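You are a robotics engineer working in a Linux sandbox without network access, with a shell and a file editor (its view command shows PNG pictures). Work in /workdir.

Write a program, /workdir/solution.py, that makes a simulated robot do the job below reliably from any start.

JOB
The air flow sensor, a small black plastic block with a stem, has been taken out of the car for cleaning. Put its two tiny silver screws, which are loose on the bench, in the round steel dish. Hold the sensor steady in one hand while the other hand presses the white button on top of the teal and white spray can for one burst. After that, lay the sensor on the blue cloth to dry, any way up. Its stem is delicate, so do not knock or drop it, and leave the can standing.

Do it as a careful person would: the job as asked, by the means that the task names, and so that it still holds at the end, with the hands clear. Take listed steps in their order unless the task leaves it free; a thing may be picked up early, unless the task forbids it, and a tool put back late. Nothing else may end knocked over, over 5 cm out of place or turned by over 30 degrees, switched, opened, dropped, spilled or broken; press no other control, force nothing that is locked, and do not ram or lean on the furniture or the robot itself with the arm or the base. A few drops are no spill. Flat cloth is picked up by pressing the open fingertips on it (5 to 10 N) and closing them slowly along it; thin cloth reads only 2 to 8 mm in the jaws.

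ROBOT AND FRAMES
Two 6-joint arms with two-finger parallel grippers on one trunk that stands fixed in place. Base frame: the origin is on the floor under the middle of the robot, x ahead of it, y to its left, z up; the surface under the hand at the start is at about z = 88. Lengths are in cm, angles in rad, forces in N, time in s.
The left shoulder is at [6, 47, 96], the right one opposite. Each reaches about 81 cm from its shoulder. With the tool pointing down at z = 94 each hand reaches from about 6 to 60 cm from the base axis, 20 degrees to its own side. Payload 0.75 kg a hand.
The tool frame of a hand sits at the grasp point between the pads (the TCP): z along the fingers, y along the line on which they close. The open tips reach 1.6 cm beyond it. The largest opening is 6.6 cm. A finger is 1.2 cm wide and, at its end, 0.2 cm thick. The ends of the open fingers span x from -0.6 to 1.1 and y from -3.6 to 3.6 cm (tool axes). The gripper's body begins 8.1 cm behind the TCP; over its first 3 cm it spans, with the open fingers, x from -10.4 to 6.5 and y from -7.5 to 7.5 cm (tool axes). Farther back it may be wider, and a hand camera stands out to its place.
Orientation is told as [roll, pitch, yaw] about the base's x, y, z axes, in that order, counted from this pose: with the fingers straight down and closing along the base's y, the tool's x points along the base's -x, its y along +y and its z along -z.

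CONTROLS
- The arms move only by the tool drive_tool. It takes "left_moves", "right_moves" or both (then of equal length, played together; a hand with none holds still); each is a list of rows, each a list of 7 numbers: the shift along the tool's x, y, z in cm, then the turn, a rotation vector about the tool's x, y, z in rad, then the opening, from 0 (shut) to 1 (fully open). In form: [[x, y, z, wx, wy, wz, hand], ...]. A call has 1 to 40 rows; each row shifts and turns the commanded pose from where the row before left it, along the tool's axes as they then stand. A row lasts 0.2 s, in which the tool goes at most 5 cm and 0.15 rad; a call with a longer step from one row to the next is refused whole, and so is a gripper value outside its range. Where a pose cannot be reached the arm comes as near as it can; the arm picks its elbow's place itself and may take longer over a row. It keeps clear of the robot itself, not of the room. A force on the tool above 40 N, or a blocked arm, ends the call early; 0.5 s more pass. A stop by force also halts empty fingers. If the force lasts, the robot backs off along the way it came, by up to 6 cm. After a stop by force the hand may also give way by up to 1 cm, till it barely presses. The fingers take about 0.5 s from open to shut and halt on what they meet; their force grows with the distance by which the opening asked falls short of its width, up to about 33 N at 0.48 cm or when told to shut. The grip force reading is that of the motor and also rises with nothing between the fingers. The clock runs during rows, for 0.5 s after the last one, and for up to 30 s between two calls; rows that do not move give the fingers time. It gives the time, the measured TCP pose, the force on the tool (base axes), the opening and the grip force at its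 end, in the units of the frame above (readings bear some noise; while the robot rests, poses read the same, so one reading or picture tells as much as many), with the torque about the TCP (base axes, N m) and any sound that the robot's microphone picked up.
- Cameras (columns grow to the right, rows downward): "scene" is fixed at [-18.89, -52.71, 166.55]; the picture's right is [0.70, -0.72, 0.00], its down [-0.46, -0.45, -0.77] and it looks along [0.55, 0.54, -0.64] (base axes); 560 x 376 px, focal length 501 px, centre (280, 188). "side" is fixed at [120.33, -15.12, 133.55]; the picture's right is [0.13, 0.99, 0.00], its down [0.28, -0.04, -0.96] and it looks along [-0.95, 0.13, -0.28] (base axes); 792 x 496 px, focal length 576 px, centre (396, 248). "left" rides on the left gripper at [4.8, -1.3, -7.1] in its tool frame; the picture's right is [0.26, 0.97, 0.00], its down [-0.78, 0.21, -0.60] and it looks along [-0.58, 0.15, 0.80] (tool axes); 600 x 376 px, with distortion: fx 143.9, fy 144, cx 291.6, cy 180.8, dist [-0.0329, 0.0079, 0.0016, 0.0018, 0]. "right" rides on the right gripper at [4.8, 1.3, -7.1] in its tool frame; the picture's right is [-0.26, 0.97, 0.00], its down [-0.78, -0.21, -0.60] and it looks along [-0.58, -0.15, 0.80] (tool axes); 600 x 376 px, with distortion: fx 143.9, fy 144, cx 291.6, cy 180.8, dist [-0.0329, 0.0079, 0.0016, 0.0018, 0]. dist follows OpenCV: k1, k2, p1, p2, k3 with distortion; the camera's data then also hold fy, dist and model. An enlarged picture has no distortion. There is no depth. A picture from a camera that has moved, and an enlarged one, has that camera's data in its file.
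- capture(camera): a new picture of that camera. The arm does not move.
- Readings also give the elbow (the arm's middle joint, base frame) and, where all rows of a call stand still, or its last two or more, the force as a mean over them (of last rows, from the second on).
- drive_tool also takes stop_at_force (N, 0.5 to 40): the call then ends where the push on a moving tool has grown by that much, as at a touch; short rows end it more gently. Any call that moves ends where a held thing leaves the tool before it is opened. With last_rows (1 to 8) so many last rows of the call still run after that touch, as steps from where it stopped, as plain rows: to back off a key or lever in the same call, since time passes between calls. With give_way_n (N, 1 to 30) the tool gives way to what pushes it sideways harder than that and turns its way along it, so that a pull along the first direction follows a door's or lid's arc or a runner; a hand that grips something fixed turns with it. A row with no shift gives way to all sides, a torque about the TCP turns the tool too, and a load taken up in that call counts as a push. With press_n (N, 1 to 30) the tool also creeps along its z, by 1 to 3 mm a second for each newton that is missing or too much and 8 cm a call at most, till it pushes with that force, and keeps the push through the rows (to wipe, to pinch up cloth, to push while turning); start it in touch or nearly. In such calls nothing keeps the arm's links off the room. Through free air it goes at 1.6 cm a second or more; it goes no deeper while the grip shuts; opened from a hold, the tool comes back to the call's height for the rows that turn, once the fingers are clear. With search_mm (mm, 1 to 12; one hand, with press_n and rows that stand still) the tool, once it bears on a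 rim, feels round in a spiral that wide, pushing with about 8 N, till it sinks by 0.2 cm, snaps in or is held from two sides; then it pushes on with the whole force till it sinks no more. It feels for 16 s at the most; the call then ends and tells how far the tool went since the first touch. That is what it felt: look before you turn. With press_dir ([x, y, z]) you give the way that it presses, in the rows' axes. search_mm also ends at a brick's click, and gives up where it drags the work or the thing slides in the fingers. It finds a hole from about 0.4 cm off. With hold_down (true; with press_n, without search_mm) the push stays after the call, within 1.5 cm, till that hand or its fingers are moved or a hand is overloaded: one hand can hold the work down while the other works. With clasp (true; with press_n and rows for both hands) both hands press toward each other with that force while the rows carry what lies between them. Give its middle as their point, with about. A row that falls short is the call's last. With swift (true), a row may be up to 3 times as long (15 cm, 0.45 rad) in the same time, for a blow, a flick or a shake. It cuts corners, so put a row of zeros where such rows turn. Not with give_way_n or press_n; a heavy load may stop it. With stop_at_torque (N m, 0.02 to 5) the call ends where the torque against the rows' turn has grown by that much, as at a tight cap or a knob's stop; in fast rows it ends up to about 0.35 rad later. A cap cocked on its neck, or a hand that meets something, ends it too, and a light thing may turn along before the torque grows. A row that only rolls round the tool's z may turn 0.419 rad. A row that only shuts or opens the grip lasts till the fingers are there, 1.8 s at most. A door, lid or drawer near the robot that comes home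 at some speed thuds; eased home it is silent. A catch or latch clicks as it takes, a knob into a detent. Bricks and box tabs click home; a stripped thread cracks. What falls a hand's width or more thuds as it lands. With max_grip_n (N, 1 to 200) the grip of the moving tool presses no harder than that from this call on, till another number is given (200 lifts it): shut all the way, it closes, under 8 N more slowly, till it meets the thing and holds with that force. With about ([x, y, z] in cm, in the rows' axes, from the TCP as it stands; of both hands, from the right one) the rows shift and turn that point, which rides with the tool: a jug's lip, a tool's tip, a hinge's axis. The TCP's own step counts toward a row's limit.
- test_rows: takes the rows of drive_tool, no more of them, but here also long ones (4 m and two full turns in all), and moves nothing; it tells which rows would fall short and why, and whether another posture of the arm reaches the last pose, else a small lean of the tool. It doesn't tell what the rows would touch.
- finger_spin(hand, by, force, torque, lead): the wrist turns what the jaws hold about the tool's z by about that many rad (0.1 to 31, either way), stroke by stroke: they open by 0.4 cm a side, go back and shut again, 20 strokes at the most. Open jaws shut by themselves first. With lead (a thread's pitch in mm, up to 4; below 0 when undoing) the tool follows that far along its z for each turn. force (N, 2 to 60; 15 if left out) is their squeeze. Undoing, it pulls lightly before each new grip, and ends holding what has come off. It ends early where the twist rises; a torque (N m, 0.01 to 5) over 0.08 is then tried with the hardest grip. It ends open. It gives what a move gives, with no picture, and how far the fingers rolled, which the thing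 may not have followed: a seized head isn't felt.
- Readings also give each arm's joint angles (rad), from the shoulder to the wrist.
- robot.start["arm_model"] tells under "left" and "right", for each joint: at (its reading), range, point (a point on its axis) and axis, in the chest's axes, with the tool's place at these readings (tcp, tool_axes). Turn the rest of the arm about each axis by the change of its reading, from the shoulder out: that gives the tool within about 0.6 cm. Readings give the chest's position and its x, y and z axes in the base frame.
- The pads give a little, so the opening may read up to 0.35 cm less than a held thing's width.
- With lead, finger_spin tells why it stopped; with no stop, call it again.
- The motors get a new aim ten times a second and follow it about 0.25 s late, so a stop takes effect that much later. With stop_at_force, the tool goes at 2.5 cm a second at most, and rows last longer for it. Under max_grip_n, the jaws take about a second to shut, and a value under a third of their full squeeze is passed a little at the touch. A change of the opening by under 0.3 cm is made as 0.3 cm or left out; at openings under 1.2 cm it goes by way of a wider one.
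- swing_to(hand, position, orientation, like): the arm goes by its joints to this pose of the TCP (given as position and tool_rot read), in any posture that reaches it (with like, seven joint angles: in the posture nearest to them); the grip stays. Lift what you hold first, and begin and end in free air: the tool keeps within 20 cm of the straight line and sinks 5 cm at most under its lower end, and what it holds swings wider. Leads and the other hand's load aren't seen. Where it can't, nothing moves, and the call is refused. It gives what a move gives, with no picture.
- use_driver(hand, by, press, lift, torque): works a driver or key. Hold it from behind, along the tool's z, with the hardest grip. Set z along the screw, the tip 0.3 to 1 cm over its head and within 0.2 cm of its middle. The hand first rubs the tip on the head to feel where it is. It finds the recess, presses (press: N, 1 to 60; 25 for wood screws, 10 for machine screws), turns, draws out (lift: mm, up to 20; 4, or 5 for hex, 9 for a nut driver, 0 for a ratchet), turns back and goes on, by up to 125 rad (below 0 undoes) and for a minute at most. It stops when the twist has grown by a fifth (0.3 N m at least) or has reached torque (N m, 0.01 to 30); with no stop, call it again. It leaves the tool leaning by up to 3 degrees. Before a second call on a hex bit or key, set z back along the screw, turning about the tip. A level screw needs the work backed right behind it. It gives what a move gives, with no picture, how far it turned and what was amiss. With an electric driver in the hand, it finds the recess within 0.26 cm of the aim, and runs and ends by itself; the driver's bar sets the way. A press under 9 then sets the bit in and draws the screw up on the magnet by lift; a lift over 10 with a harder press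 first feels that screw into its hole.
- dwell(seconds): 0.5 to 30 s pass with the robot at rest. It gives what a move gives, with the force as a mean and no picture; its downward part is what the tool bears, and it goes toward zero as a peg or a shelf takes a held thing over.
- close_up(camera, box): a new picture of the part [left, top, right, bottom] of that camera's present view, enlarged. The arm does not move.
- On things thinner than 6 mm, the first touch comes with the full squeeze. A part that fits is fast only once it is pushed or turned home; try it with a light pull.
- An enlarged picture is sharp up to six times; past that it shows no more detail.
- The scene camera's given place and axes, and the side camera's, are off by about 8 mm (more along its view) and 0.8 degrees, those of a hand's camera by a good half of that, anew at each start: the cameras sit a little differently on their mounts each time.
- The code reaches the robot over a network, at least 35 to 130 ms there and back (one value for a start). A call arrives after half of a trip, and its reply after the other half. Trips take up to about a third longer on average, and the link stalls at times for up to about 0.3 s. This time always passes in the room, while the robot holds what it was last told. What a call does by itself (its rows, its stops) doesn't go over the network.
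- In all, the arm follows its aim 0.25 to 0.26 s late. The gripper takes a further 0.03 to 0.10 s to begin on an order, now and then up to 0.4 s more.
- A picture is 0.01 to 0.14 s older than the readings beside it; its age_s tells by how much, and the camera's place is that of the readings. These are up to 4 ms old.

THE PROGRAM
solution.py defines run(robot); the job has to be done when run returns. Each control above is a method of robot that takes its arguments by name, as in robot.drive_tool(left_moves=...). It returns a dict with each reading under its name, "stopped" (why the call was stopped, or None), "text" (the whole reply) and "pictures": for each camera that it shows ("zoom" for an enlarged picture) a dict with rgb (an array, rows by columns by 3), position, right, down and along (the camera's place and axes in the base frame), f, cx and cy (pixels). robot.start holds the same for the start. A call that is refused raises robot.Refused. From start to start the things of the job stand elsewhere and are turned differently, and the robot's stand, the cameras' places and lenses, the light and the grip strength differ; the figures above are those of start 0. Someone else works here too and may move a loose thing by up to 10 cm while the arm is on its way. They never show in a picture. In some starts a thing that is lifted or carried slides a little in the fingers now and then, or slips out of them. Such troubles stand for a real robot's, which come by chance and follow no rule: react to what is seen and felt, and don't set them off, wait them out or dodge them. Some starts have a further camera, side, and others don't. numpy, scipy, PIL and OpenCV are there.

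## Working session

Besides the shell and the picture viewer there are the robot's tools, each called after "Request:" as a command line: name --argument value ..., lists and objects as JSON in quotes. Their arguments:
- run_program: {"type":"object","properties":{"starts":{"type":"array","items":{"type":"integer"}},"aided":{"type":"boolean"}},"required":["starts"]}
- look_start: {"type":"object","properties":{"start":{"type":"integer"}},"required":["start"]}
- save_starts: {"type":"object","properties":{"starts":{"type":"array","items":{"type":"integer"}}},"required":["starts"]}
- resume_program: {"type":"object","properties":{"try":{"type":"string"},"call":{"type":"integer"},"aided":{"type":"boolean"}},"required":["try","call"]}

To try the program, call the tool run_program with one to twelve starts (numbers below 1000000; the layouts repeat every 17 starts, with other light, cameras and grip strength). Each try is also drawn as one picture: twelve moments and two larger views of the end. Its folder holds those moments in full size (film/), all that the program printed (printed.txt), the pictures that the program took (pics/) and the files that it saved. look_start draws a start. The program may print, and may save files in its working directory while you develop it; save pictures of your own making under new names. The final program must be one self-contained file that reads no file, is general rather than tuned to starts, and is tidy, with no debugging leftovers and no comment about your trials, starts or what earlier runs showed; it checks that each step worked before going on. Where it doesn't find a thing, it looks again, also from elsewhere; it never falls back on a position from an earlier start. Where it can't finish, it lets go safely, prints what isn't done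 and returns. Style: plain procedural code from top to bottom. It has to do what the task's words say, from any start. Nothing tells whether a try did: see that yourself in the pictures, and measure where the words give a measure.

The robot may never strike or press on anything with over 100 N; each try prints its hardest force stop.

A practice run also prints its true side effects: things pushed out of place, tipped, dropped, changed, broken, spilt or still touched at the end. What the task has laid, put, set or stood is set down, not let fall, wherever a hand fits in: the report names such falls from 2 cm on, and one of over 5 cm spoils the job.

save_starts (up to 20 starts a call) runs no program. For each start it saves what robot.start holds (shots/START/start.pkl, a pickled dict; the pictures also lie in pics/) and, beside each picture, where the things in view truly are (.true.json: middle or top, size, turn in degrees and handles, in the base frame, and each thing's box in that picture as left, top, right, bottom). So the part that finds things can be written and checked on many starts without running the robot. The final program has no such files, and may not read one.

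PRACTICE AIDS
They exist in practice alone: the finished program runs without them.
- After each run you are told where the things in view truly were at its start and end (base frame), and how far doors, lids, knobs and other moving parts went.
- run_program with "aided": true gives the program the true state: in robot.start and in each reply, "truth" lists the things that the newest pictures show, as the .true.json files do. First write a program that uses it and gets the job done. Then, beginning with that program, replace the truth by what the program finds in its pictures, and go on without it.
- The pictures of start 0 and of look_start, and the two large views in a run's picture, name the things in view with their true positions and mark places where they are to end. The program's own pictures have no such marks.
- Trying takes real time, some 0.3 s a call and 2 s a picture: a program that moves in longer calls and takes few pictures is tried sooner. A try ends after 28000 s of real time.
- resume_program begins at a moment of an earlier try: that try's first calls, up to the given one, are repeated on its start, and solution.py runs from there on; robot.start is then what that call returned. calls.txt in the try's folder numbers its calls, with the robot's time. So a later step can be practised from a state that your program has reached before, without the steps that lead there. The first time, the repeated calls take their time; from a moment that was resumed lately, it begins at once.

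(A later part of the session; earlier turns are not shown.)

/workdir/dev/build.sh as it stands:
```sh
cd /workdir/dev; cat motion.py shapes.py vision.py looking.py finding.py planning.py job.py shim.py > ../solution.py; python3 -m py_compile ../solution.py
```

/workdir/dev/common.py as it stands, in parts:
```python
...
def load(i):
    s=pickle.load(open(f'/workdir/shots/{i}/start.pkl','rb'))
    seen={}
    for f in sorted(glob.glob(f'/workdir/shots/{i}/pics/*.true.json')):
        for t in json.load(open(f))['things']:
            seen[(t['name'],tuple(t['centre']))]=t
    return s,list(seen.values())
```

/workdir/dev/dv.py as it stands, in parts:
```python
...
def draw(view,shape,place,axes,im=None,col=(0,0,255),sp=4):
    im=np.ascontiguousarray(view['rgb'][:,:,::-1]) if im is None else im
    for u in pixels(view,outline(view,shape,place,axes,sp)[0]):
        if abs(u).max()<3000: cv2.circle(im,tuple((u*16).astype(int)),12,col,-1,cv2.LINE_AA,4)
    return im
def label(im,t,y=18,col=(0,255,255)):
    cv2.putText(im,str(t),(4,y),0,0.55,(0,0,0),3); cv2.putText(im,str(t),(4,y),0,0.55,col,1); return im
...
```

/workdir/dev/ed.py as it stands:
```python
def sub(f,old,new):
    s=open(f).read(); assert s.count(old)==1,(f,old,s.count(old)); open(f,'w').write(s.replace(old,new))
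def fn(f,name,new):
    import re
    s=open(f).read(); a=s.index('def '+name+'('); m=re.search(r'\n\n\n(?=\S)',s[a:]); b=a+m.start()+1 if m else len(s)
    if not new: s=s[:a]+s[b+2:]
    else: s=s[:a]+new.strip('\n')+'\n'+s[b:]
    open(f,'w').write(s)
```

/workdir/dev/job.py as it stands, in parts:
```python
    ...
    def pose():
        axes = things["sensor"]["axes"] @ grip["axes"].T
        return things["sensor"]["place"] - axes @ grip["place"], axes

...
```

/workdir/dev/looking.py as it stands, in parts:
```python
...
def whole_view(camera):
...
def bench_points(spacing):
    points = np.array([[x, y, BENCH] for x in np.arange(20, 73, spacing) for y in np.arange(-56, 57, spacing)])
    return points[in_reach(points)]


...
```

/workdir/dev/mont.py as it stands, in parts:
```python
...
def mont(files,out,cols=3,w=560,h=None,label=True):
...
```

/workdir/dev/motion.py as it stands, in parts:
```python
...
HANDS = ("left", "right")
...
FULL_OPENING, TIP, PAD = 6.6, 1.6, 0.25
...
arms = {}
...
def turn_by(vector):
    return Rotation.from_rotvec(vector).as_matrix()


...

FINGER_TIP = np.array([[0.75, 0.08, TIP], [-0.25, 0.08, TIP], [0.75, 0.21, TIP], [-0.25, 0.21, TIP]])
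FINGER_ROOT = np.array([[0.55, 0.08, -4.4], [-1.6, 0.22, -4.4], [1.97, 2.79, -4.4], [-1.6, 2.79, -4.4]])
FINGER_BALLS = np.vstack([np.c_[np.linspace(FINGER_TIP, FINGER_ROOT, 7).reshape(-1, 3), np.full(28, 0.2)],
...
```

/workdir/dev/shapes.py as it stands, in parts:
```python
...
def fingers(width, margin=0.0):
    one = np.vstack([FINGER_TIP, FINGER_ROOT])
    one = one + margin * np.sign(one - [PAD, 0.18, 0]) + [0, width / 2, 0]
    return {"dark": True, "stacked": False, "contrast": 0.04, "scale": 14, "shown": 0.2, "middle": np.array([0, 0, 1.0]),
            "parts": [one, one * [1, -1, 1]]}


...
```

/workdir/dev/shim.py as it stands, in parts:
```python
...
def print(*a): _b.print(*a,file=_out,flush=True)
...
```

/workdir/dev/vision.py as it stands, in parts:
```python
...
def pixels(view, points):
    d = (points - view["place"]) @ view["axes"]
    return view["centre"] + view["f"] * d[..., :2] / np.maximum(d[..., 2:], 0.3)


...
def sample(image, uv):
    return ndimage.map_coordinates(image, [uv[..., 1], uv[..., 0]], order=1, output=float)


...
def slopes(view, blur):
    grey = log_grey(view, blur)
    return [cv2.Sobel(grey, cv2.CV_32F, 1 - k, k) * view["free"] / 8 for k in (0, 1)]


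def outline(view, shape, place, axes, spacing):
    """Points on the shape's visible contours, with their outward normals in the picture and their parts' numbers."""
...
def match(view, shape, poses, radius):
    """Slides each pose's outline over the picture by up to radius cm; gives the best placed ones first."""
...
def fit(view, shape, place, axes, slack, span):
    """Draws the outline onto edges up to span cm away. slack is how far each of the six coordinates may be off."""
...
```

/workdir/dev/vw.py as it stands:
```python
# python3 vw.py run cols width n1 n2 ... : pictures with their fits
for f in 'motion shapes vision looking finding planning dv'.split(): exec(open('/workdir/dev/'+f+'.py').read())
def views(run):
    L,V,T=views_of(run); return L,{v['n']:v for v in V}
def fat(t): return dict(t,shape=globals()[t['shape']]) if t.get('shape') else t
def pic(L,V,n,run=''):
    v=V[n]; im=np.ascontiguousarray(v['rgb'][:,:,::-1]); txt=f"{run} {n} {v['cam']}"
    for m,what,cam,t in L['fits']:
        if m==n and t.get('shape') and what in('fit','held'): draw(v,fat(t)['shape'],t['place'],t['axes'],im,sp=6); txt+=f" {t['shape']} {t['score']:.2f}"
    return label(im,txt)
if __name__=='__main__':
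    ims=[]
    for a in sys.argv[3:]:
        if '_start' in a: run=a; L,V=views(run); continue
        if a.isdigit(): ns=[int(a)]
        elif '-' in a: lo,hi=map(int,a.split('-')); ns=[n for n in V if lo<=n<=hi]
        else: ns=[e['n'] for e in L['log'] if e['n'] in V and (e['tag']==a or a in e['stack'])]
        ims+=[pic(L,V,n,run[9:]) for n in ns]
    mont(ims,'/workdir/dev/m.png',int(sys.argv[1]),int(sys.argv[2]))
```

```bash
cd /workdir/dev; cat > t31.py <<'E'
exec(open('/workdir/dev/vw.py').read().split("if __name__")[0])
L,V=views('016_start5'); ims=[]
def mount_fit(v,arm):
    shape=fingers(arm['width']); v=dict(v,free=np.ones_like(v['free']))
    poses = [(arm["place"] + depth * v["axes"][:, 2], arm["axes"]) for depth in np.arange(-2.4, 2.5, 0.3)]
    slack = [2, 2, 2, 0.008, 0.008, 0.008]
    R=[fit(v, shape, *pose[1:], slack, 0.4) for pose in match(v, shape, poses, 2.2)[:8]]
    score, place, axes = max(R,key=lambda result: result[0])
    return score,arm["mount"] + (arm["place"] - place + (arm["axes"] - axes) @ shape["middle"]) @ arm["axes"],draw(v,shape,place,axes,sp=6),R
for n,v in V.items():
    if v['cam']=='left' and n<140 and ((v['free']==0).mean()>0.12 or n==1):
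        s,m,im,R=mount_fit(v,v['arms']['left']); print(n,round(s,2),m,v['arms']['left']['width']); ims.append(label(im,f"{n} {s:.2f} {m}"))
mont(ims[:9],'m.png',3,600)
E
python3 t31.py
```

```text
1 0.71 [ 0.17 -0.28  0.1 ] 6.6
34 0.82 [ 0.8  -0.17 -1.57] 3.0
36 0.71 [ 0.74 -0.16 -1.42] 3.0
38 0.71 [ 0.77 -0.12 -1.4 ] 3.0
43 0.7 [ 0.76 -0.14 -1.43] 3.0
48 0.73 [ 0.8  -0.17 -1.52] 2.98
90 0.73 [ 0.42  0.17 -0.48] 6.6
97 0.42 [0.14 0.04 0.02] 3.0
100 0.79 [ 0.77 -0.19 -1.52] 3.0
101 0.39 [0.1  0.08 0.19] 3.0
104 0.69 [ 0.4  -0.08 -0.67] 3.0
108 0.7 [ 0.46 -0.09 -0.79] 3.0
113 0.48 [ 0.21 -0.08 -0.16] 0.2
115 0.5 [-0.35  0.1   1.  ] 0.2
117 0.36 [-0.2   0.02  0.65] 0.2
123 0.72 [ 0.15 -0.32  0.12] 6.6
```

View /workdir/dev/m.png

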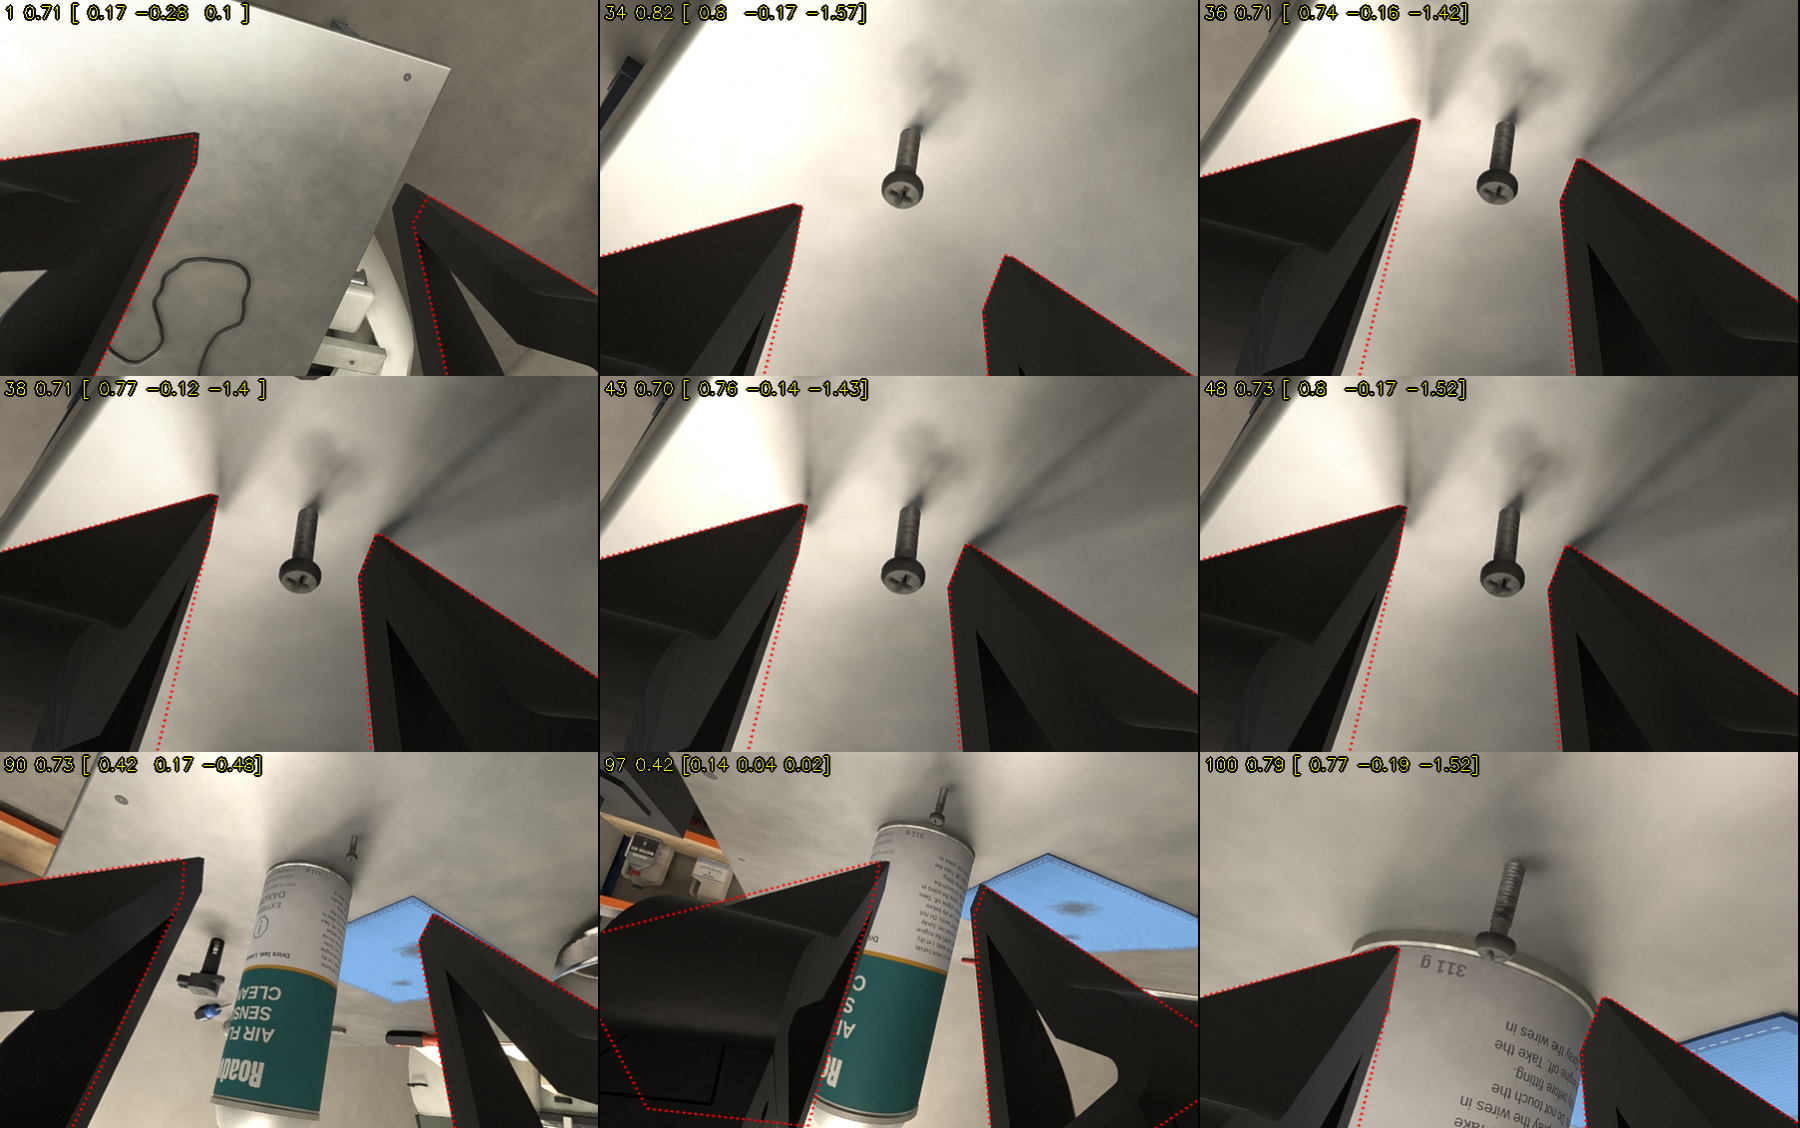

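```bash
cd /workdir/dev; cat > t32.py <<'E'
exec(open('/workdir/dev/vw.py').read().split("if __name__")[0])
import pickle
data=[]
for run in sorted(os.path.basename(p) for p in glob.glob('/workdir/runs/0*_start*')):
    if not os.path.exists(f'/workdir/runs/{run}/log.pkl') or int(run[:3])<9: continue
    try: L,V=views(run)
    except Exception as ex: print(run,ex); continue
    for n,v in V.items():
        if 'measure_mount' in L['log'][n-1].get('stack',[]) or (n<=2 and v['cam'] in HANDS):
            a=v['arms'][v['cam']]; v=dict(v,place=v['place']-a['axes']@a['mount'],free=np.ones_like(v['free']))
            key=(run.split('start')[1],v['cam'],n)
            if key not in [d[0] for d in data]: data.append((key,{k:v[k] for k in ('rgb','place','axes','f','centre','size','free')},{k:a[k] for k in('place','axes','width')}))
pickle.dump(data,open('mounts.pkl','wb')); print(len(data),[d[0] for d in data])
E
python3 t32.py; ls ../runs
```

```text
49 [('17', 'left', 1), ('17', 'right', 2), ('18', 'left', 1), ('18', 'right', 2), ('19', 'left', 1), ('19', 'right', 2), ('20', 'left', 1), ('20', 'right', 2), ('22', 'left', 1), ('22', 'right', 2), ('23', 'left', 1), ('23', 'right', 2), ('24', 'left', 1), ('24', 'right', 2), ('25', 'left', 1), ('25', 'right', 2), ('26', 'left', 1), ('26', 'right', 2), ('27', 'left', 1), ('27', 'right', 2), ('28', 'left', 1), ('28', 'right', 2), ('29', 'left', 1), ('29', 'right', 2), ('8', 'left', 1), ('8', 'right', 2), ('0', 'left', 1), ('0', 'right', 2), ('1', 'left', 1), ('1', 'right', 2), ('2', 'left', 1), ('2', 'right', 2), ('2', 'left', 12), ('3', 'left', 1), ('3', 'right', 2), ('4', 'left', 1), ('4', 'right', 2), ('5', 'left', 1), ('5', 'right', 2), ('10', 'left', 1), ('10', 'right', 2), ('10', 'left', 11), ('10', 'left', 13), ('6', 'left',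 1), ('6', 'right', 2), ('7', 'left', 1), ('7', 'right', 2), ('9', 'left', 1), ('9', 'right', 2)]
002_start0
003_start0
004_start0
005_start0
006_start0
006_start8
007_start0
008_start21
008_start33
009_start17
009_start18
009_start19
009_start20
009_start22
009_start23
009_start24
009_start25
009_start26
009_start27
009_start28
009_start29
010_start8
011_start8
012_start8
013_start0
013_start8
014_start0
015_start0
015_start1
015_start2
015_start3
015_start4
015_start5
016_start10
016_start3
016_start5
016_start6
016_start7
016_start9
```

```bash
cd /workdir/dev; cat > t33.py <<'E'
exec(open('/workdir/dev/vw.py').read().split("if __name__")[0])
data=pickle.load(open('mounts.pkl','rb')); ims=[]
for key,v,arm in data:
    shape=fingers(arm['width'])
    poses = [(arm["place"] + depth * v["axes"][:, 2], arm["axes"]) for depth in np.arange(-3, 3.1, 0.3)]
    slack = [2, 2, 2, 0.008, 0.008, 0.008]
    M=match(v, shape, poses, 2.2)
    R=sorted([(*fit(v, shape, *pose[1:], slack, 0.4),i) for i,pose in enumerate(M)],key=lambda r:-r[0])
    mt=lambda r:(arm["place"] - r[1] + (arm["axes"] - r[2]) @ shape["middle"]) @ arm["axes"]
    alt=[r for r in R if np.linalg.norm(mt(r)-mt(R[0]))>0.5][:1]
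    print(key,round(R[0][0],2),mt(R[0]),R[0][3],'| alt',*[(round(r[0],2),mt(r)) for r in alt])
    ims.append((R[0][0],label(draw(v,shape,*R[0][1:3],sp=5),f"{key} {R[0][0]:.2f}")))
ims.sort(key=lambda x:x[0])
mont([x[1] for x in ims[:7]+ims[-2:]],'m.png',3,600)
E
python3 t33.py | sed 's/np.float64//g; s/array//g'
```

```text
('17', 'left', 1) 0.74 [-0.05  0.14  0.34] 0 | alt ((0.36), ([-0.53, -0.05,  1.5 ]))
('17', 'right', 2) 0.86 [-0.36 -0.21 -0.23] 5 | alt ((0.76), ([-0.6 , -0.53,  0.54]))
('18', 'left', 1) 0.72 [ 0.06 -0.11 -0.98] 7 | alt ((0.69), ([-0.4 , -0.32,  0.37]))
('18', 'right', 2) 0.77 [-0.34 -0.11  0.44] 9 | alt ((0.62), ([-0.61, -0.42,  1.14]))
('19', 'left', 1) 0.74 [-0.23  0.05  0.89] 6 | alt ((0.54), ([0.03, 0.21, 0.19]))
('19', 'right', 2) 0.77 [-0.04 -0.12  0.  ] 3 | alt ((0.65), ([-0.32, -0.4 ,  0.65]))
('20', 'left', 1) 0.81 [-0.45 -0.02  0.25] 14 | alt ((0.58), ([-0.29,  0.07, -0.23]))
('20', 'right', 2) 0.86 [ 0.01 -0.45 -0.1 ] 13 | alt ((0.72), ([-0.29, -0.74,  0.6 ]))
('22', 'left', 1) 0.68 [-0.18 -0.23 -0.19] 4 | alt ((0.44), ([ 0.33, -0.03, -1.69]))
('22', 'right', 2) 0.85 [-0.22 -0.25  0.16] 7 | alt ((0.47), ([-0.59, -0.04,  1.47]))
('23', 'left', 1) 0.85 [-0.3   0.33 -0.52] 9 | alt ((0.71), ([-0.7 ,  0.08,  0.75]))
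('23', 'right', 2) 0.69 [ 0.1   0.2  -0.31] 5 | alt ((0.59), ([-0.36,  0.39,  0.97]))
('24', 'left', 1) 0.79 [ 0.48  0.06 -0.4 ] 1 | alt ((0.67), ([ 0.01, -0.16,  0.79]))
('24', 'right', 2) 0.81 [ 0.09 -0.05  0.19] 12 | alt ((0.51), ([-0.34,  0.15,  1.55]))
('25', 'left', 1) 0.76 [0.17 0.17 0.03] 3 | alt ((0.58), ([-0.28, -0.03,  1.27]))
('25', 'right', 2) 0.86 [-0.37 -0.17  0.33] 1 | alt ((0.62), ([-0.65, -0.46,  0.97]))
('26', 'left', 1) 0.84 [-0.39  0.47  0.13] 4 | alt ((0.58), ([-0.69,  0.78,  0.87]))
('26', 'right', 2) 0.85 [ 0.1  -0.25 -0.22] 10 | alt ((0.58), ([-0.32, -0.68,  0.77]))
('27', 'left', 1) 0.57 [-1.46  0.75  0.92] 18 | alt ((0.44), ([-0.81, -0.21, -1.55]))
('27', 'right', 2) 0.81 [ 0.44 -0.19  0.04] 4 | alt ((0.52), ([ 0.02, -0.01,  1.4 ]))
('28', 'left', 1) 0.76 [ 0.73  0.09 -0.02] 4 | alt ((0.38), ([-0.27,  0.93,  1.92]))
('28', 'right', 2) 0.85 [ 0.14 -0.25  0.02] 13 | alt ((0.61), ([-0.29, -0.02,  1.29]))
('29', 'left', 1) 0.83 [-0.03  0.44  0.06] 8 | alt ((0.62), ([-0.34,  0.74,  0.79]))
('29', 'right', 2) 0.86 [-0.78 -0.23 -0.38] 3 | alt ((0.7), ([-1.02, -0.54,  0.37]))
('8', 'left', 1) 0.71 [ 0.23 -0.23 -0.43] 0 | alt ((0.67), ([-0.28, -0.41,  0.94]))
('8', 'right', 2) 0.86 [ 0.38 -0.41 -0.13] 4 | alt ((0.62), ([-0.49, -1.12,  1.68]))
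('0', 'left', 1) 0.76 [-0.13  0.08  0.21] 3 | alt ((0.68), ([-0.55, -0.16,  1.41]))
('0', 'right', 2) 0.7 [-0.36 -0.29  0.24] 10 | alt ((0.68), ([-0.12,  0.  , -0.5 ]))
('1', 'left', 1) 0.7 [ 0.2  -0.27 -0.39] 6 | alt ((0.66), ([-0.29, -0.43,  1.  ]))
('1', 'right', 2) 0.75 [-0.31 -0.15  0.29] 3 | alt ((0.64), ([-0.74,  0.1 ,  1.52]))
('2', 'left', 1) 0.66 [-0.14 -0.46 -0.3 ] 2 | alt ((0.64), ([-0.62, -0.64,  1.07]))
('2', 'right', 2) 0.81 [ 0.19 -0.31 -0.82] 4 | alt ((0.7), ([-0.22, -0.06,  0.38]))
('2', 'left', 12) 0.69 [-0.18 -0.47 -0.31] 4 | alt ((0.68), ([-0.66, -0.66,  1.05]))
('3', 'left', 1) 0.86 [-0.43  0.87 -0.09] 4 | alt ((0.73), ([-0.72,  1.2 ,  0.82]))
('3', 'right', 2) 0.74 [ 0.56  0.14 -0.48] 5 | alt ((0.64), ([0.11, 0.32, 0.71]))
('4', 'left', 1) 0.73 [-0.1  -0.54  0.23] 0 | alt ((0.64), ([-0.63, -0.68,  1.69]))
('4', 'right', 2) 0.78 [-0.39 -0.16  0.35] 2 | alt ((0.68), ([-0.62, -0.46,  1.07]))
('5', 'left', 1) 0.72 [ 0.17 -0.28  0.1 ] 10 | alt ((0.7), ([ 0.63, -0.05, -1.22]))
('5', 'right', 2) 0.84 [-0.9  -0.23 -0.13] 5 | alt ((0.77), ([-1.13, -0.56,  0.68]))
('10', 'left', 1) 0.67 [ 0.23 -0.21  0.15] 13 | alt ((0.65), ([ 0.71, -0.01, -1.13]))
('10', 'right', 2) 0.86 [-0.43 -0.37  0.57] 3 | alt ((0.63), ([-0.82, -0.12,  1.9 ]))
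('10', 'left', 11) 0.67 [ 0.73 -0.02 -1.21] 12 | alt ((0.57), ([ 0.42,  0.25, -0.57]))
('10', 'left', 13) 0.72 [ 0.73 -0.   -1.17] 8 | alt ((0.52), ([-0.35,  0.95,  1.17]))
('6', 'left', 1) 0.74 [-0.25  0.02 -0.39] 1 | alt ((0.72), ([-0.7 , -0.23,  0.93]))
('6', 'right', 2) 0.84 [-0.15  0.    0.16] 6 | alt ((0.64), ([-0.58,  0.25,  1.44]))
('7', 'left', 1) 0.71 [-0.22 -0.13 -0.27] 7 | alt ((0.68), ([-0.65, -0.35,  1.05]))
('7', 'right', 2) 0.84 [-0.01 -0.25  0.92] 2 | alt ((0.67), ([-0.31, -0.54,  1.55]))
('9', 'left', 1) 0.8 [-0.1   0.47 -0.78] 2 | alt ((0.74), ([-0.37,  0.79,  0.08]))
('9', 'right', 2) 0.71 [ 0.42 -0.4  -0.24] 11 | alt ((0.7), ([ 0.66, -0.14, -0.91]))
```

View /workdir/dev/m.png

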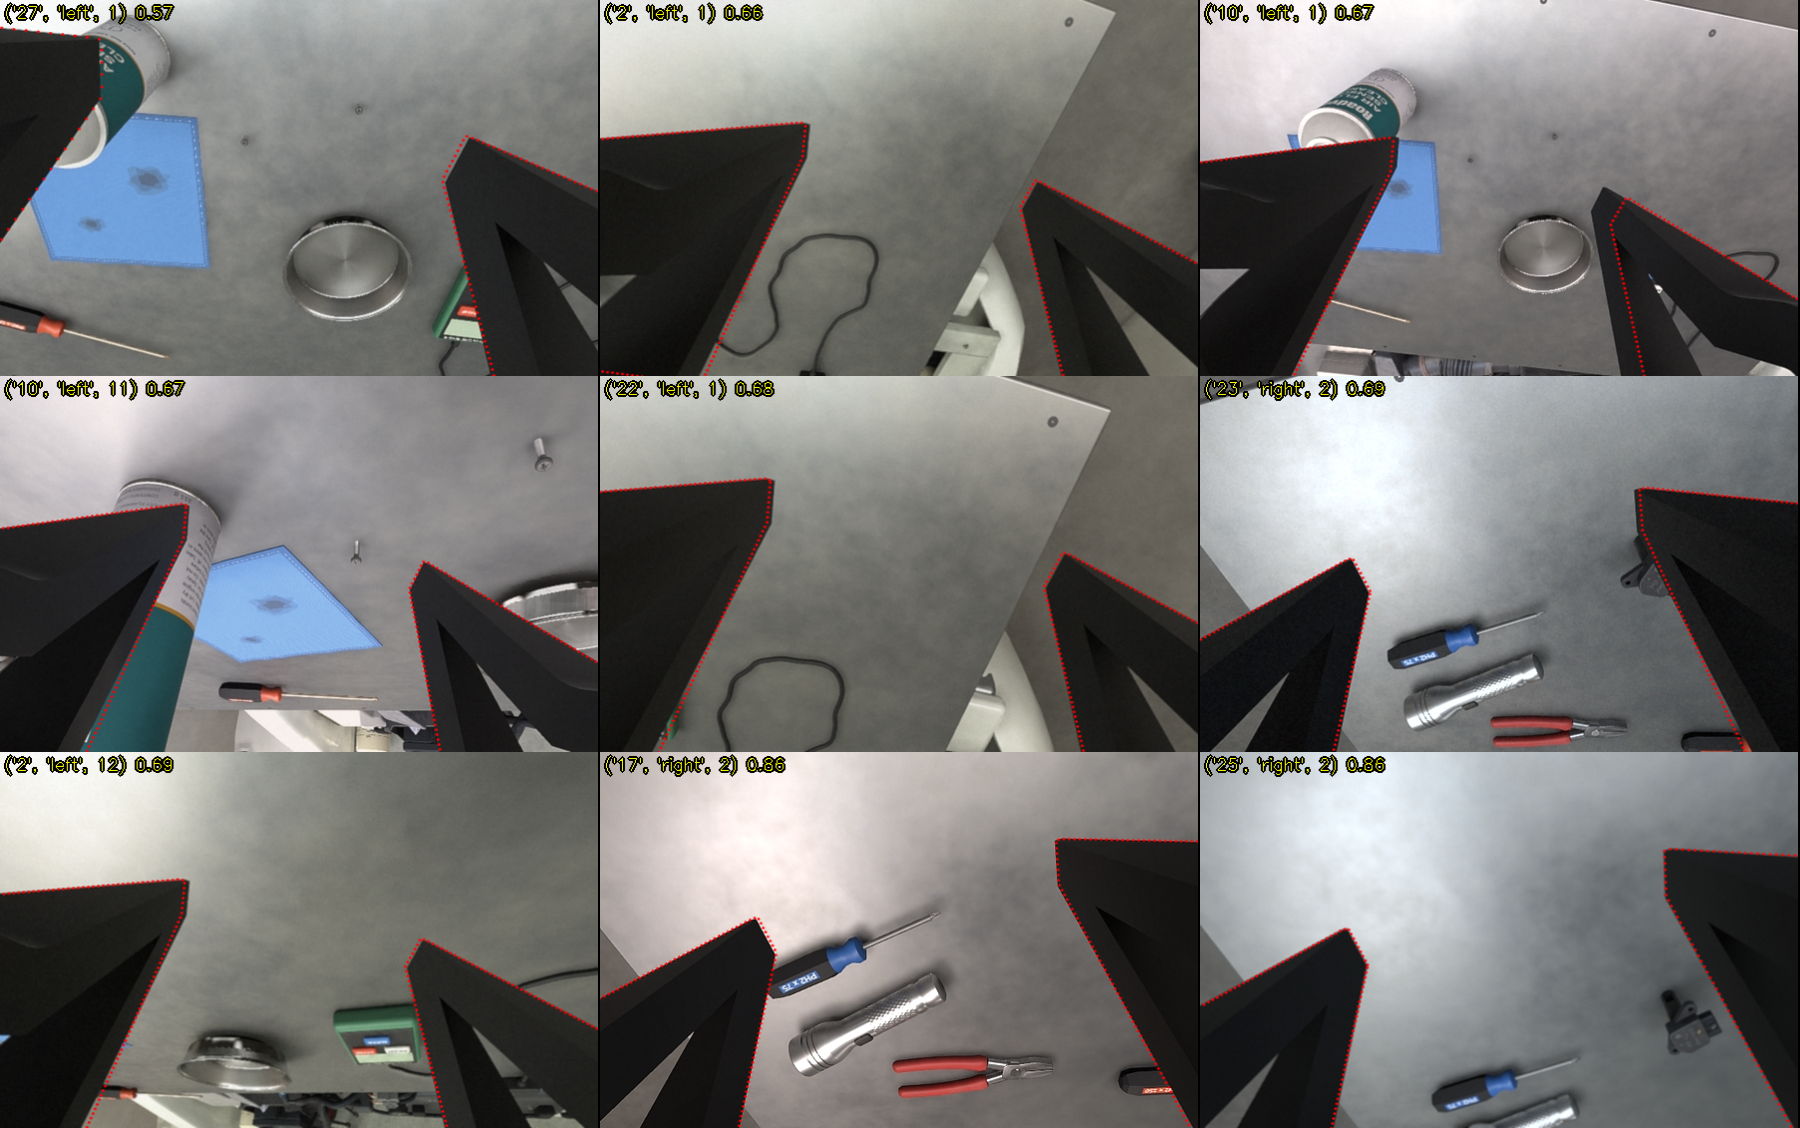

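```bash
cd /workdir/dev; cat > t34.py <<'E'
exec(open('/workdir/dev/vw.py').read().split("if __name__")[0])
from scipy.optimize import least_squares
data=pickle.load(open('mounts.pkl','rb'))
def flat(v):
    g=v['rgb'].mean(2); lv=1.5*np.percentile(g[len(g)//2:],25)+12
    return dict(v,rgb=np.maximum(v['rgb'],int(lv))),lv
out=[]
for key,v,arm in data:
    shape=fingers(arm['width']); v2,lv=flat(v)
    poses = [(arm["place"] + depth * v["axes"][:, 2], arm["axes"]) for depth in np.arange(-3, 3.1, 0.3)]
    slack = [2, 2, 2, 0.008, 0.008, 0.008]
    M=match(v2, shape, poses, 2.2)
    R=sorted([(*fit(v2, shape, *pose[1:], slack, 0.4),i) for i,pose in enumerate(M[:12])],key=lambda r:-r[0])
    mt=lambda r:(arm["place"] - r[1] + (arm["axes"] - r[2]) @ shape["middle"]) @ arm["axes"]
    alt=[r for r in R if np.linalg.norm(mt(r)-mt(R[0]))>0.5][:1]
    print(key,int(lv),round(R[0][0],2),mt(R[0]),R[0][3],'| alt',*[round(r[0],2) for r in alt])
    out.append((key,v2,arm,R[0]))
pickle.dump(out,open('mounts2.pkl','wb'))
ims=[]
for key,v,arm,r in out[:4]:
    im=draw(v,fingers(arm['width']),r[1],r[2],sp=12); ims.append(cv2.resize(im[90:],None,fx=1.5,fy=1.5))
mont(ims,'m.png',2,900)
E
python3 t34.py
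```

```text
('17', 'left', 1) 60 0.65 [-0.02  0.13  0.24] 5 | alt 0.26
('17', 'right', 2) 49 0.78 [-0.36 -0.2  -0.24] 0 | alt 0.51
('18', 'left', 1) 82 0.68 [ 0.08 -0.13 -1.07] 2 | alt
('18', 'right', 2) 61 0.68 [-0.33 -0.11  0.39] 0 | alt 0.32
('19', 'left', 1) 55 0.53 [-0.22  0.05  0.82] 8 | alt 0.46
('19', 'right', 2) 46 0.74 [-0.03 -0.11 -0.06] 5 | alt 0.3
('20', 'left', 1) 69 0.59 [-0.43 -0.02  0.16] 9 | alt 0.26
('20', 'right', 2) 55 0.78 [ 0.02 -0.44 -0.13] 10 | alt 0.36
('22', 'left', 1) 52 0.59 [-0.15 -0.25 -0.3 ] 4 | alt 0.42
('22', 'right', 2) 75 0.77 [-0.21 -0.25  0.1 ] 7 | alt 0.39
('23', 'left', 1) 61 0.74 [-0.3   0.33 -0.54] 0 | alt 0.36
('23', 'right', 2) 42 0.65 [ 0.1   0.2  -0.34] 4 | alt 0.53
('24', 'left', 1) 66 0.68 [ 0.49  0.06 -0.48] 8 | alt 0.51
('24', 'right', 2) 45 0.72 [ 0.1  -0.05  0.15] 6 | alt 0.37
('25', 'left', 1) 62 0.66 [ 0.19  0.15 -0.05] 2 | alt 0.25
('25', 'right', 2) 49 0.81 [-0.36 -0.17  0.29] 1 | alt 0.33
('26', 'left', 1) 58 0.69 [-0.38  0.48  0.08] 0 | alt 0.46
('26', 'right', 2) 49 0.77 [ 0.11 -0.25 -0.26] 0 | alt 0.45
('27', 'left', 1) 122 0.17 [-1.44  0.76  0.8 ] 3 | alt 0.03
('27', 'right', 2) 44 0.75 [ 0.45 -0.19  0.  ] 3 | alt 0.35
('28', 'left', 1) 62 0.65 [ 0.73  0.09 -0.04] 9 | alt 0.24
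('28', 'right', 2) 50 0.78 [ 0.15 -0.24 -0.02] 2 | alt
('29', 'left', 1) 65 0.68 [-0.02  0.44  0.02] 1 | alt 0.25
('29', 'right', 2) 52 0.77 [-0.78 -0.23 -0.4 ] 3 | alt 0.46
('8', 'left', 1) 54 0.64 [ 0.25 -0.25 -0.51] 9 | alt 0.24
('8', 'right', 2) 45 0.81 [ 0.38 -0.41 -0.16] 5 | alt 0.56
('0', 'left', 1) 51 0.67 [-0.12  0.08  0.14] 11 | alt 0.47
('0', 'right', 2) 48 0.62 [-0.11  0.02 -0.55] 6 | alt 0.43
('1', 'left', 1) 60 0.64 [ 0.23 -0.3  -0.48] 6 | alt 0.23
('1', 'right', 2) 38 0.7 [-0.3  -0.13  0.22] 6 | alt 0.35
('2', 'left', 1) 53 0.57 [-0.13 -0.46 -0.37] 4 | alt 0.37
('2', 'right', 2) 46 0.77 [ 0.2  -0.31 -0.85] 11 | alt 0.27
('2', 'left', 12) 53 0.6 [-0.16 -0.47 -0.39] 0 | alt 0.25
('3', 'left', 1) 67 0.78 [-0.43  0.88 -0.11] 7 | alt 0.49
('3', 'right', 2) 48 0.71 [ 0.56  0.14 -0.51] 5 | alt 0.45
('4', 'left', 1) 64 0.66 [-0.08 -0.55  0.18] 3 | alt 0.28
('4', 'right', 2) 44 0.69 [-0.38 -0.16  0.31] 0 | alt 0.39
('5', 'left', 1) 56 0.64 [ 0.64 -0.05 -1.24] 0 | alt
('5', 'right', 2) 48 0.8 [-0.89 -0.23 -0.16] 1 | alt 0.38
('10', 'left', 1) 51 0.6 [ 0.72 -0.01 -1.16] 8 | alt 0.27
('10', 'right', 2) 73 0.78 [-0.43 -0.38  0.59] 2 | alt 0.3
('10', 'left', 11) 63 0.63 [ 0.76 -0.05 -1.3 ] 6 | alt
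('10', 'left', 13) 59 0.69 [ 0.74 -0.01 -1.21] 4 | alt
('6', 'left', 1) 52 0.64 [-0.24  0.01 -0.46] 5 | alt 0.24
('6', 'right', 2) 46 0.8 [-0.15  0.    0.14] 6 | alt 0.53
('7', 'left', 1) 57 0.61 [-0.22 -0.14 -0.3 ] 11 | alt 0.3
('7', 'right', 2) 52 0.76 [-0.01 -0.25  0.9 ] 9 | alt 0.25
('9', 'left', 1) 50 0.75 [-0.1   0.47 -0.81] 4 | alt 0.39
('9', 'right', 2) 53 0.66 [ 0.67 -0.13 -0.95] 7 | alt 0.27
```

View /workdir/dev/m.png

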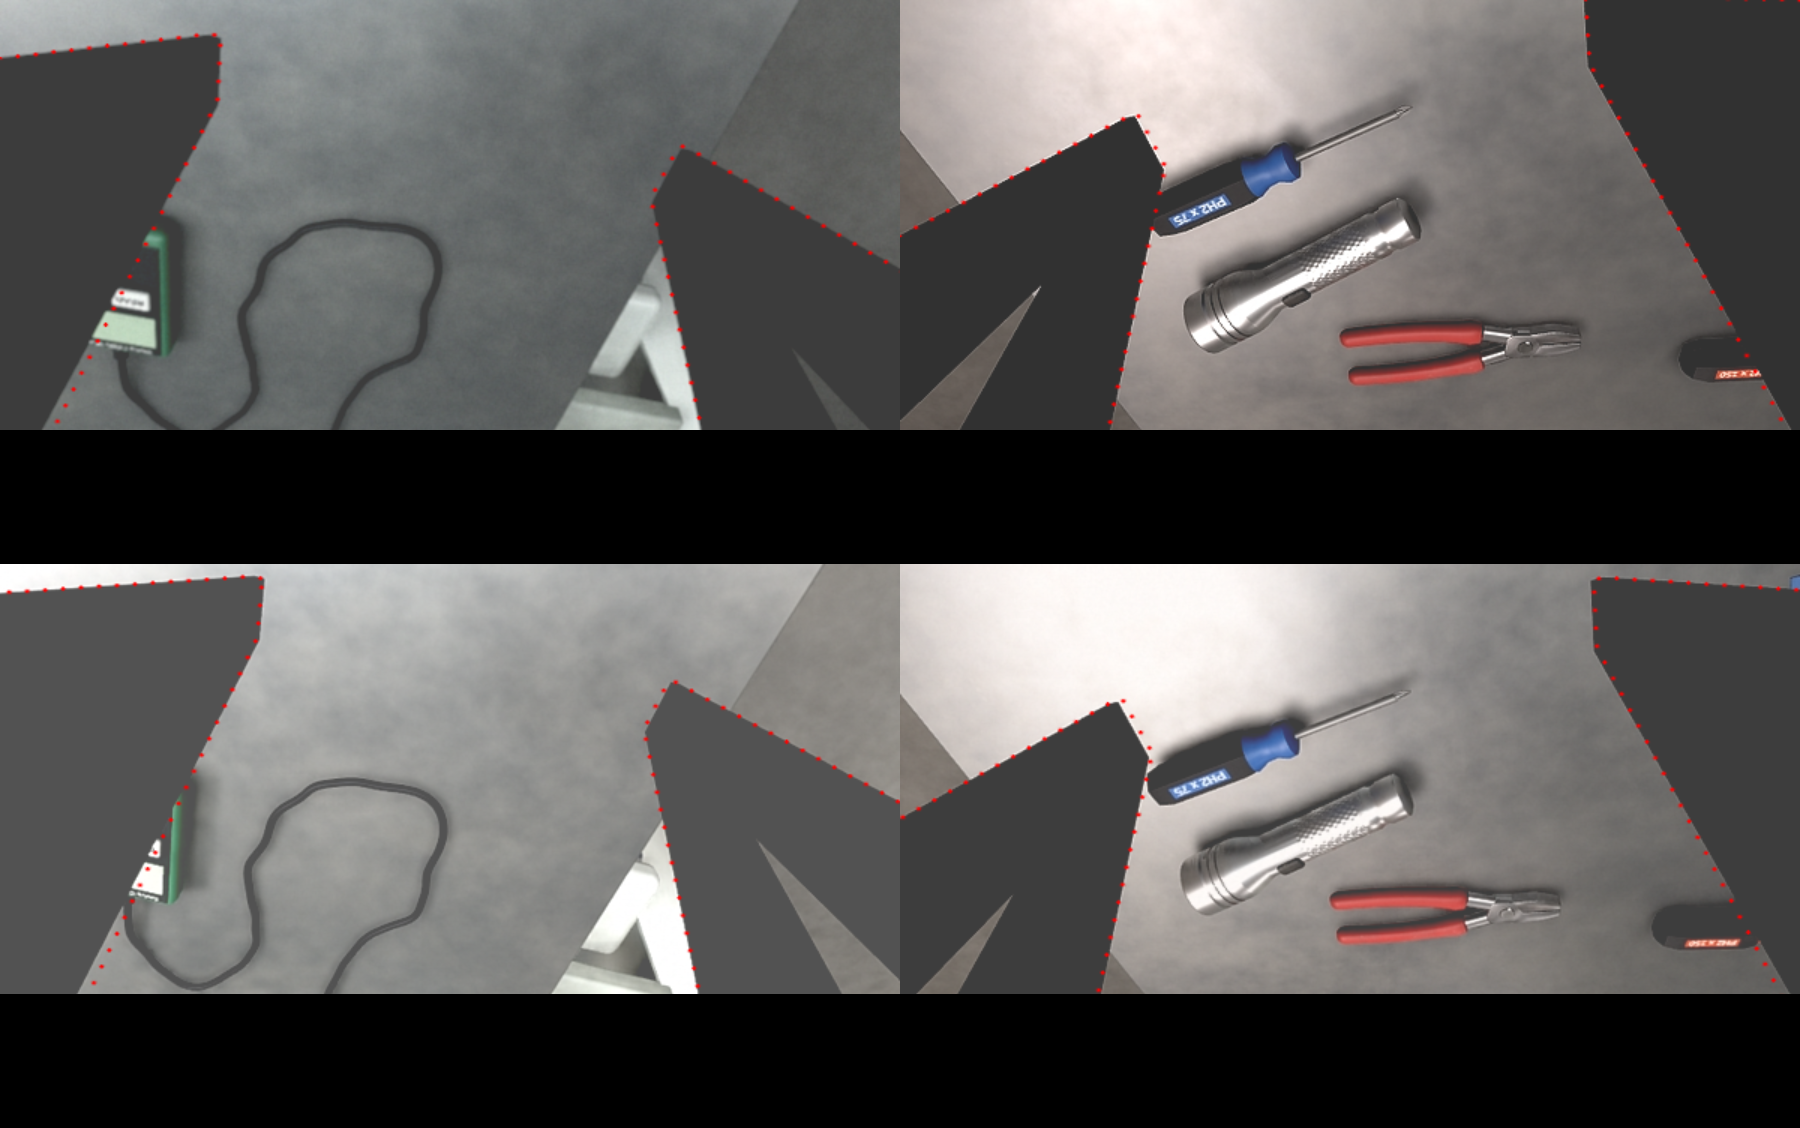

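```bash
cd /workdir/dev; cat > t35.py <<'E'
exec(open('/workdir/dev/vw.py').read().split("if __name__")[0])
from scipy.optimize import least_squares
from scipy.sparse import lil_matrix
D=[d for d in pickle.load(open('mounts2.pkl','rb')) if d[3][0]>0.55]
base=np.vstack([FINGER_TIP,FINGER_ROOT])
obs=[]
for key,v,arm,r in D:
    sh=fingers(arm['width']); pts,nr,pa=outline(v,sh,r[1],r[2],6.0); uv=pixels(v,pts); ok=(uv>14).all(1)&(uv<v['size']-14).all(1)
    gx,gy=slopes(v,1.0); st=np.linspace(-12,12,97); pr=uv[ok][:,None]+st[:,None]*nr[ok][:,None]
    g=sample(gx,pr)*nr[ok][:,:1]+sample(gy,pr)*nr[ok][:,1:]; k=g.argmax(1); good=g.max(1)>0.06
    obs.append((pr[np.arange(len(k)),k][good],pa[ok][good]))
def parts(x,w):
    d=x[:32].reshape(2,8,2); o=[]
    for i in (0,1):
        p=base.copy(); p[:,:2]+=d[i]; p[:,1]+=w/2; o.append(p*[1,1-2*i,1])
    return o
def res(x):
    R=[]
    for j,((key,v,arm,r),(e,pa)) in enumerate(zip(D,obs)):
        c=x[32+6*j:38+6*j]; axes=arm['axes']@turn_by(c[3:]); pl=arm['place']-arm['axes']@c[:3]+(arm['axes']-axes)@[0,0,1.0]
        o=np.zeros(len(e))
        for i,p in enumerate(parts(x,arm['width'])):
            uv=pixels(v,p@axes.T+pl); h=uv[cv2.convexHull(uv.astype(np.float32),returnPoints=False)[:,0]]; ed=np.roll(h,-1,0)-h; n=np.c_[ed[:,1],-ed[:,0]]/np.linalg.norm(ed,axis=1)[:,None]
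            o[pa==i]=(e[pa==i]@n.T-(h*n).sum(1)).max(1)
        R+=[o/2.0,c[:3]/0.45,c[3:]/0.008]
    w=np.tile(np.r_[[0.04]*8,[0.4]*8],2)
    return np.concatenate(R+[x[:32]/w])
x=np.zeros(32+6*len(D))
for j,(key,v,arm,r) in enumerate(D): x[32+6*j:35+6*j]=(arm["place"] - r[1] + (arm["axes"] - r[2]) @ [0,0,1.]) @ arm["axes"]
S=lil_matrix((len(res(x)),len(x))); S[:,:32]=1; a=0
for j,o in enumerate(obs): n=len(o[0])+6; S[a:a+n,32+6*j:38+6*j]=1; a+=n
s=least_squares(res,x,jac_sparsity=S,loss='soft_l1',f_scale=0.7,max_nfev=40,x_scale='jac')
print(np.median(np.abs(res(x))),np.median(np.abs(res(s.x))))
for p in parts(s.x,0): print(p)
C=s.x[32:].reshape(-1,6)
for h in HANDS:
    k=[d[0][1]==h for d in D]; print(h,C[k].mean(0)*[1,1,1,100,100,100],C[k].std(0)*[1,1,1,100,100,100], (C[k]-x[32:].reshape(-1,6)[k])[:,:3].mean(0))
E
python3 t35.py
```

```text
0.46924036592665885 0.09663602431351137
[[ 0.76  0.07  1.6 ]
 [-0.26  0.06  1.6 ]
 [ 0.76  0.22  1.6 ]
 [-0.25  0.21  1.6 ]
 [ 0.55  0.08 -4.4 ]
 [-2.38  0.63 -4.4 ]
 [ 2.    2.78 -4.4 ]
 [-1.6   2.79 -4.4 ]]
[[ 0.76 -0.04  1.6 ]
 [-0.25 -0.03  1.6 ]
 [ 0.75 -0.22  1.6 ]
 [-0.25 -0.21  1.6 ]
 [ 0.55 -0.08 -4.4 ]
 [-2.33 -0.58 -4.4 ]
 [ 2.02 -2.69 -4.4 ]
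 [-1.6  -2.79 -4.4 ]]
left [ 0.06 -0.01 -0.32 -0.02  0.03  0.16] [0.4  0.33 0.52 0.27 0.56 0.47] [-0.03 -0.02  0.1 ]
right [-0.09 -0.11  0.03  0.1   0.01 -0.16] [0.39 0.17 0.44 0.49 0.46 0.42] [-0.02  0.06  0.1 ]
```

```bash
cd /workdir/dev; python3 - <<'E'
from ed import *
sub('motion.py','[[0.75, 0.08, TIP], [-0.25, 0.08, TIP], [0.75, 0.21, TIP], [-0.25, 0.21, TIP]]','[[0.75, 0.05, TIP], [-0.25, 0.05, TIP], [0.75, 0.22, TIP], [-0.25, 0.22, TIP]]')
sub('motion.py','[[0.55, 0.08, -4.4], [-1.6, 0.22, -4.4], [1.97, 2.79, -4.4], [-1.6, 2.79, -4.4]]','[[0.55, 0.08, -4.4], [-2.35, 0.6, -4.4], [2.0, 2.74, -4.4], [-1.6, 2.79, -4.4]]')
E
sed -i 's/lv=1.5\*np.percentile(g\[len(g)\/\/2:\],25)+12/lv=1.5*np.percentile(g[len(g)\/\/2:],15)+14/' t34.py; python3 t34.py | awk '{printf "%s%s %s %s %s; ", $1,$2,$4,$5,$NF}'
```

```text
('17','left', 57 0.75 0.34; ('17','right', 44 0.8 0.57; ('18','left', 74 0.79 alt; ('18','right', 54 0.81 0.31; ('19','left', 53 0.67 0.54; ('19','right', 39 0.84 0.35; ('20','left', 65 0.7 0.56; ('20','right', 49 0.83 alt; ('22','left', 50 0.76 0.53; ('22','right', 69 0.79 alt; ('23','left', 54 0.78 0.55; ('23','right', 38 0.81 0.35; ('24','left', 63 0.73 0.61; ('24','right', 42 0.78 0.29; ('25','left', 59 0.76 0.32; ('25','right', 46 0.82 0.37; ('26','left', 55 0.77 0.55; ('26','right', 44 0.82 0.35; ('27','left', 65 0.49 0.4; ('27','right', 43 0.81 0.38; ('28','left', 58 0.77 alt; ('28','right', 44 0.84 0.33; ('29','left', 60 0.75 0.3; ('29','right', 49 0.79 0.5; ('8','left', 51 0.79 0.29; ('8','right', 43 0.84 alt; ('0','left', 49 0.75 0.29; ('0','right', 46 0.82 0.52; ('1','left', 56 0.76 0.29; ('1','right', 36 0.81 0.32; ('2','left', 49 0.78 0.51; ('2','right', 44 0.8 0.52; ('2','left', 42 0.8 0.33; ('3','left', 61 0.8 0.53; ('3','right', 46 0.84 alt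; ('4','left', 62 0.78 0.28; ('4','right', 42 0.82 0.45; ('5','left', 52 0.7 0.54; ('5','right', 44 0.84 0.41; ('10','left', 48 0.74 0.38; ('10','right', 70 0.81 0.32; ('10','left', 56 0.75 0.3; ('10','left', 53 0.83 0.37; ('6','left', 48 0.77 0.31; ('6','right', 44 0.81 0.5; ('7','left', 53 0.77 0.31; ('7','right', 48 0.81 0.25; ('9','left', 46 0.76 0.44; ('9','right', 50 0.78 alt; 
```

```bash
cd /workdir/dev; cat > t36.py <<'E'
exec(open('/workdir/dev/vw.py').read().split("if __name__")[0])
for run in sorted(os.path.basename(p) for p in glob.glob('/workdir/runs/01[56]_*'))[:12]:
    L,V=views(run); s=run
    for c in cameras:
        arms.update(L['log'][0]['arms']); v=whole_view(c)
        uv=pixels(v,bench_points(2)); u,w=uv[sample(v['free'],uv)>0.9].astype(int).T; m=np.median(v['rgb'][w,u],0); cast=m/m.mean()
        s+=f" | {c} {len(u)} {cast}"
        if c=='right':
            for e in L['log']:
                if 'on_cloth' in e['stack']:
                    px=V[e['n']]['rgb'].reshape(-1,3).astype(float); px=px[px[:,2]>1.1*px[:,0]]; m=np.median(px,0); s+=f" cloth {m} {(m/cast)/(m/cast)[0]}"; break
    print(s)
E
python3 t36.py
```

```text
015_start0 | scene 1379 [0.96 1.02 1.01] | right 474 [1. 1. 1.] cloth [120. 171. 234.] [1.   1.42 1.93] | left 494 [0.98 1.01 1.01] | side 1281 [0.97 1.02 1.02]
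015_start1 | scene 1170 [1.   1.03 0.97] | right 503 [0.98 1.   1.01] cloth [ 92. 134. 188.] [1.   1.42 1.98] | left 489 [1.   1.01 1.  ] | side 1045 [1.01 1.02 0.97]
015_start2 | scene 1432 [0.95 1.02 1.03] | right 501 [0.97 1.03 1.01] cloth [ 84. 128. 175.] [1.   1.44 2.  ] | left 468 [1.01 1.02 0.96] | side 1368 [1.   1.03 0.97]
015_start3 | scene 1294 [1.03 1.01 0.96] | right 475 [1. 1. 1.] | left 496 [1.02 1.   0.97] | side 1323 [1.03 1.01 0.96]
015_start4 | scene 1528 [0.96 1.   1.04] | right 486 [0.96 1.01 1.03] cloth [71. 77. 85.] [1.   1.03 1.12] | left 494 [0.97 1.01 1.03] | side 1443 [1.01 1.01 0.98]
015_start5 | scene 1107 [1.01 1.02 0.97] | right 504 [1.04 1.02 0.94] | left 484 [1.06 1.02 0.92] | side 1386 [1.08 1.02 0.9 ]
016_start10 | scene 1018 [0.96 0.96 1.08] | right 481 [1.02 0.99 0.98] | left 836 [0.99 1.   1.02] | side 1431 [1. 1. 1.]
016_start3 | scene 1294 [1.03 1.01 0.96] | right 475 [1. 1. 1.] cloth [ 93. 132. 185.] [1.   1.43 2.  ] | left 496 [1.02 1.   0.97] | side 1323 [1.03 1.01 0.96]
016_start5 | scene 1107 [1.01 1.02 0.97] | right 504 [1.04 1.02 0.94] cloth [103. 144. 188.] [1.   1.44 2.03] | left 484 [1.06 1.02 0.92] | side 1386 [1.08 1.02 0.9 ]
016_start6 | scene 1509 [0.96 0.99 1.04] | right 472 [0.95 1.02 1.03] cloth [59. 66. 74.] [1.   1.04 1.16] | left 500 [0.96 1.01 1.03] | side 1234 [1.   1.02 0.98]
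016_start7 | scene 1015 [1.   1.03 0.97] | right 468 [1.06 1.01 0.94] | left 491 [1.01 1.01 0.98] | side 1216 [1.   1.02 0.98]
016_start9 | scene 1495 [1.02 1.   0.98] | right 510 [1.21 0.97 0.82] cloth [140. 155. 183.] [1.   1.37 1.92] | left 479 [1.   1.01 0.99] | side 1280 [1.02 1.02 0.97]
```

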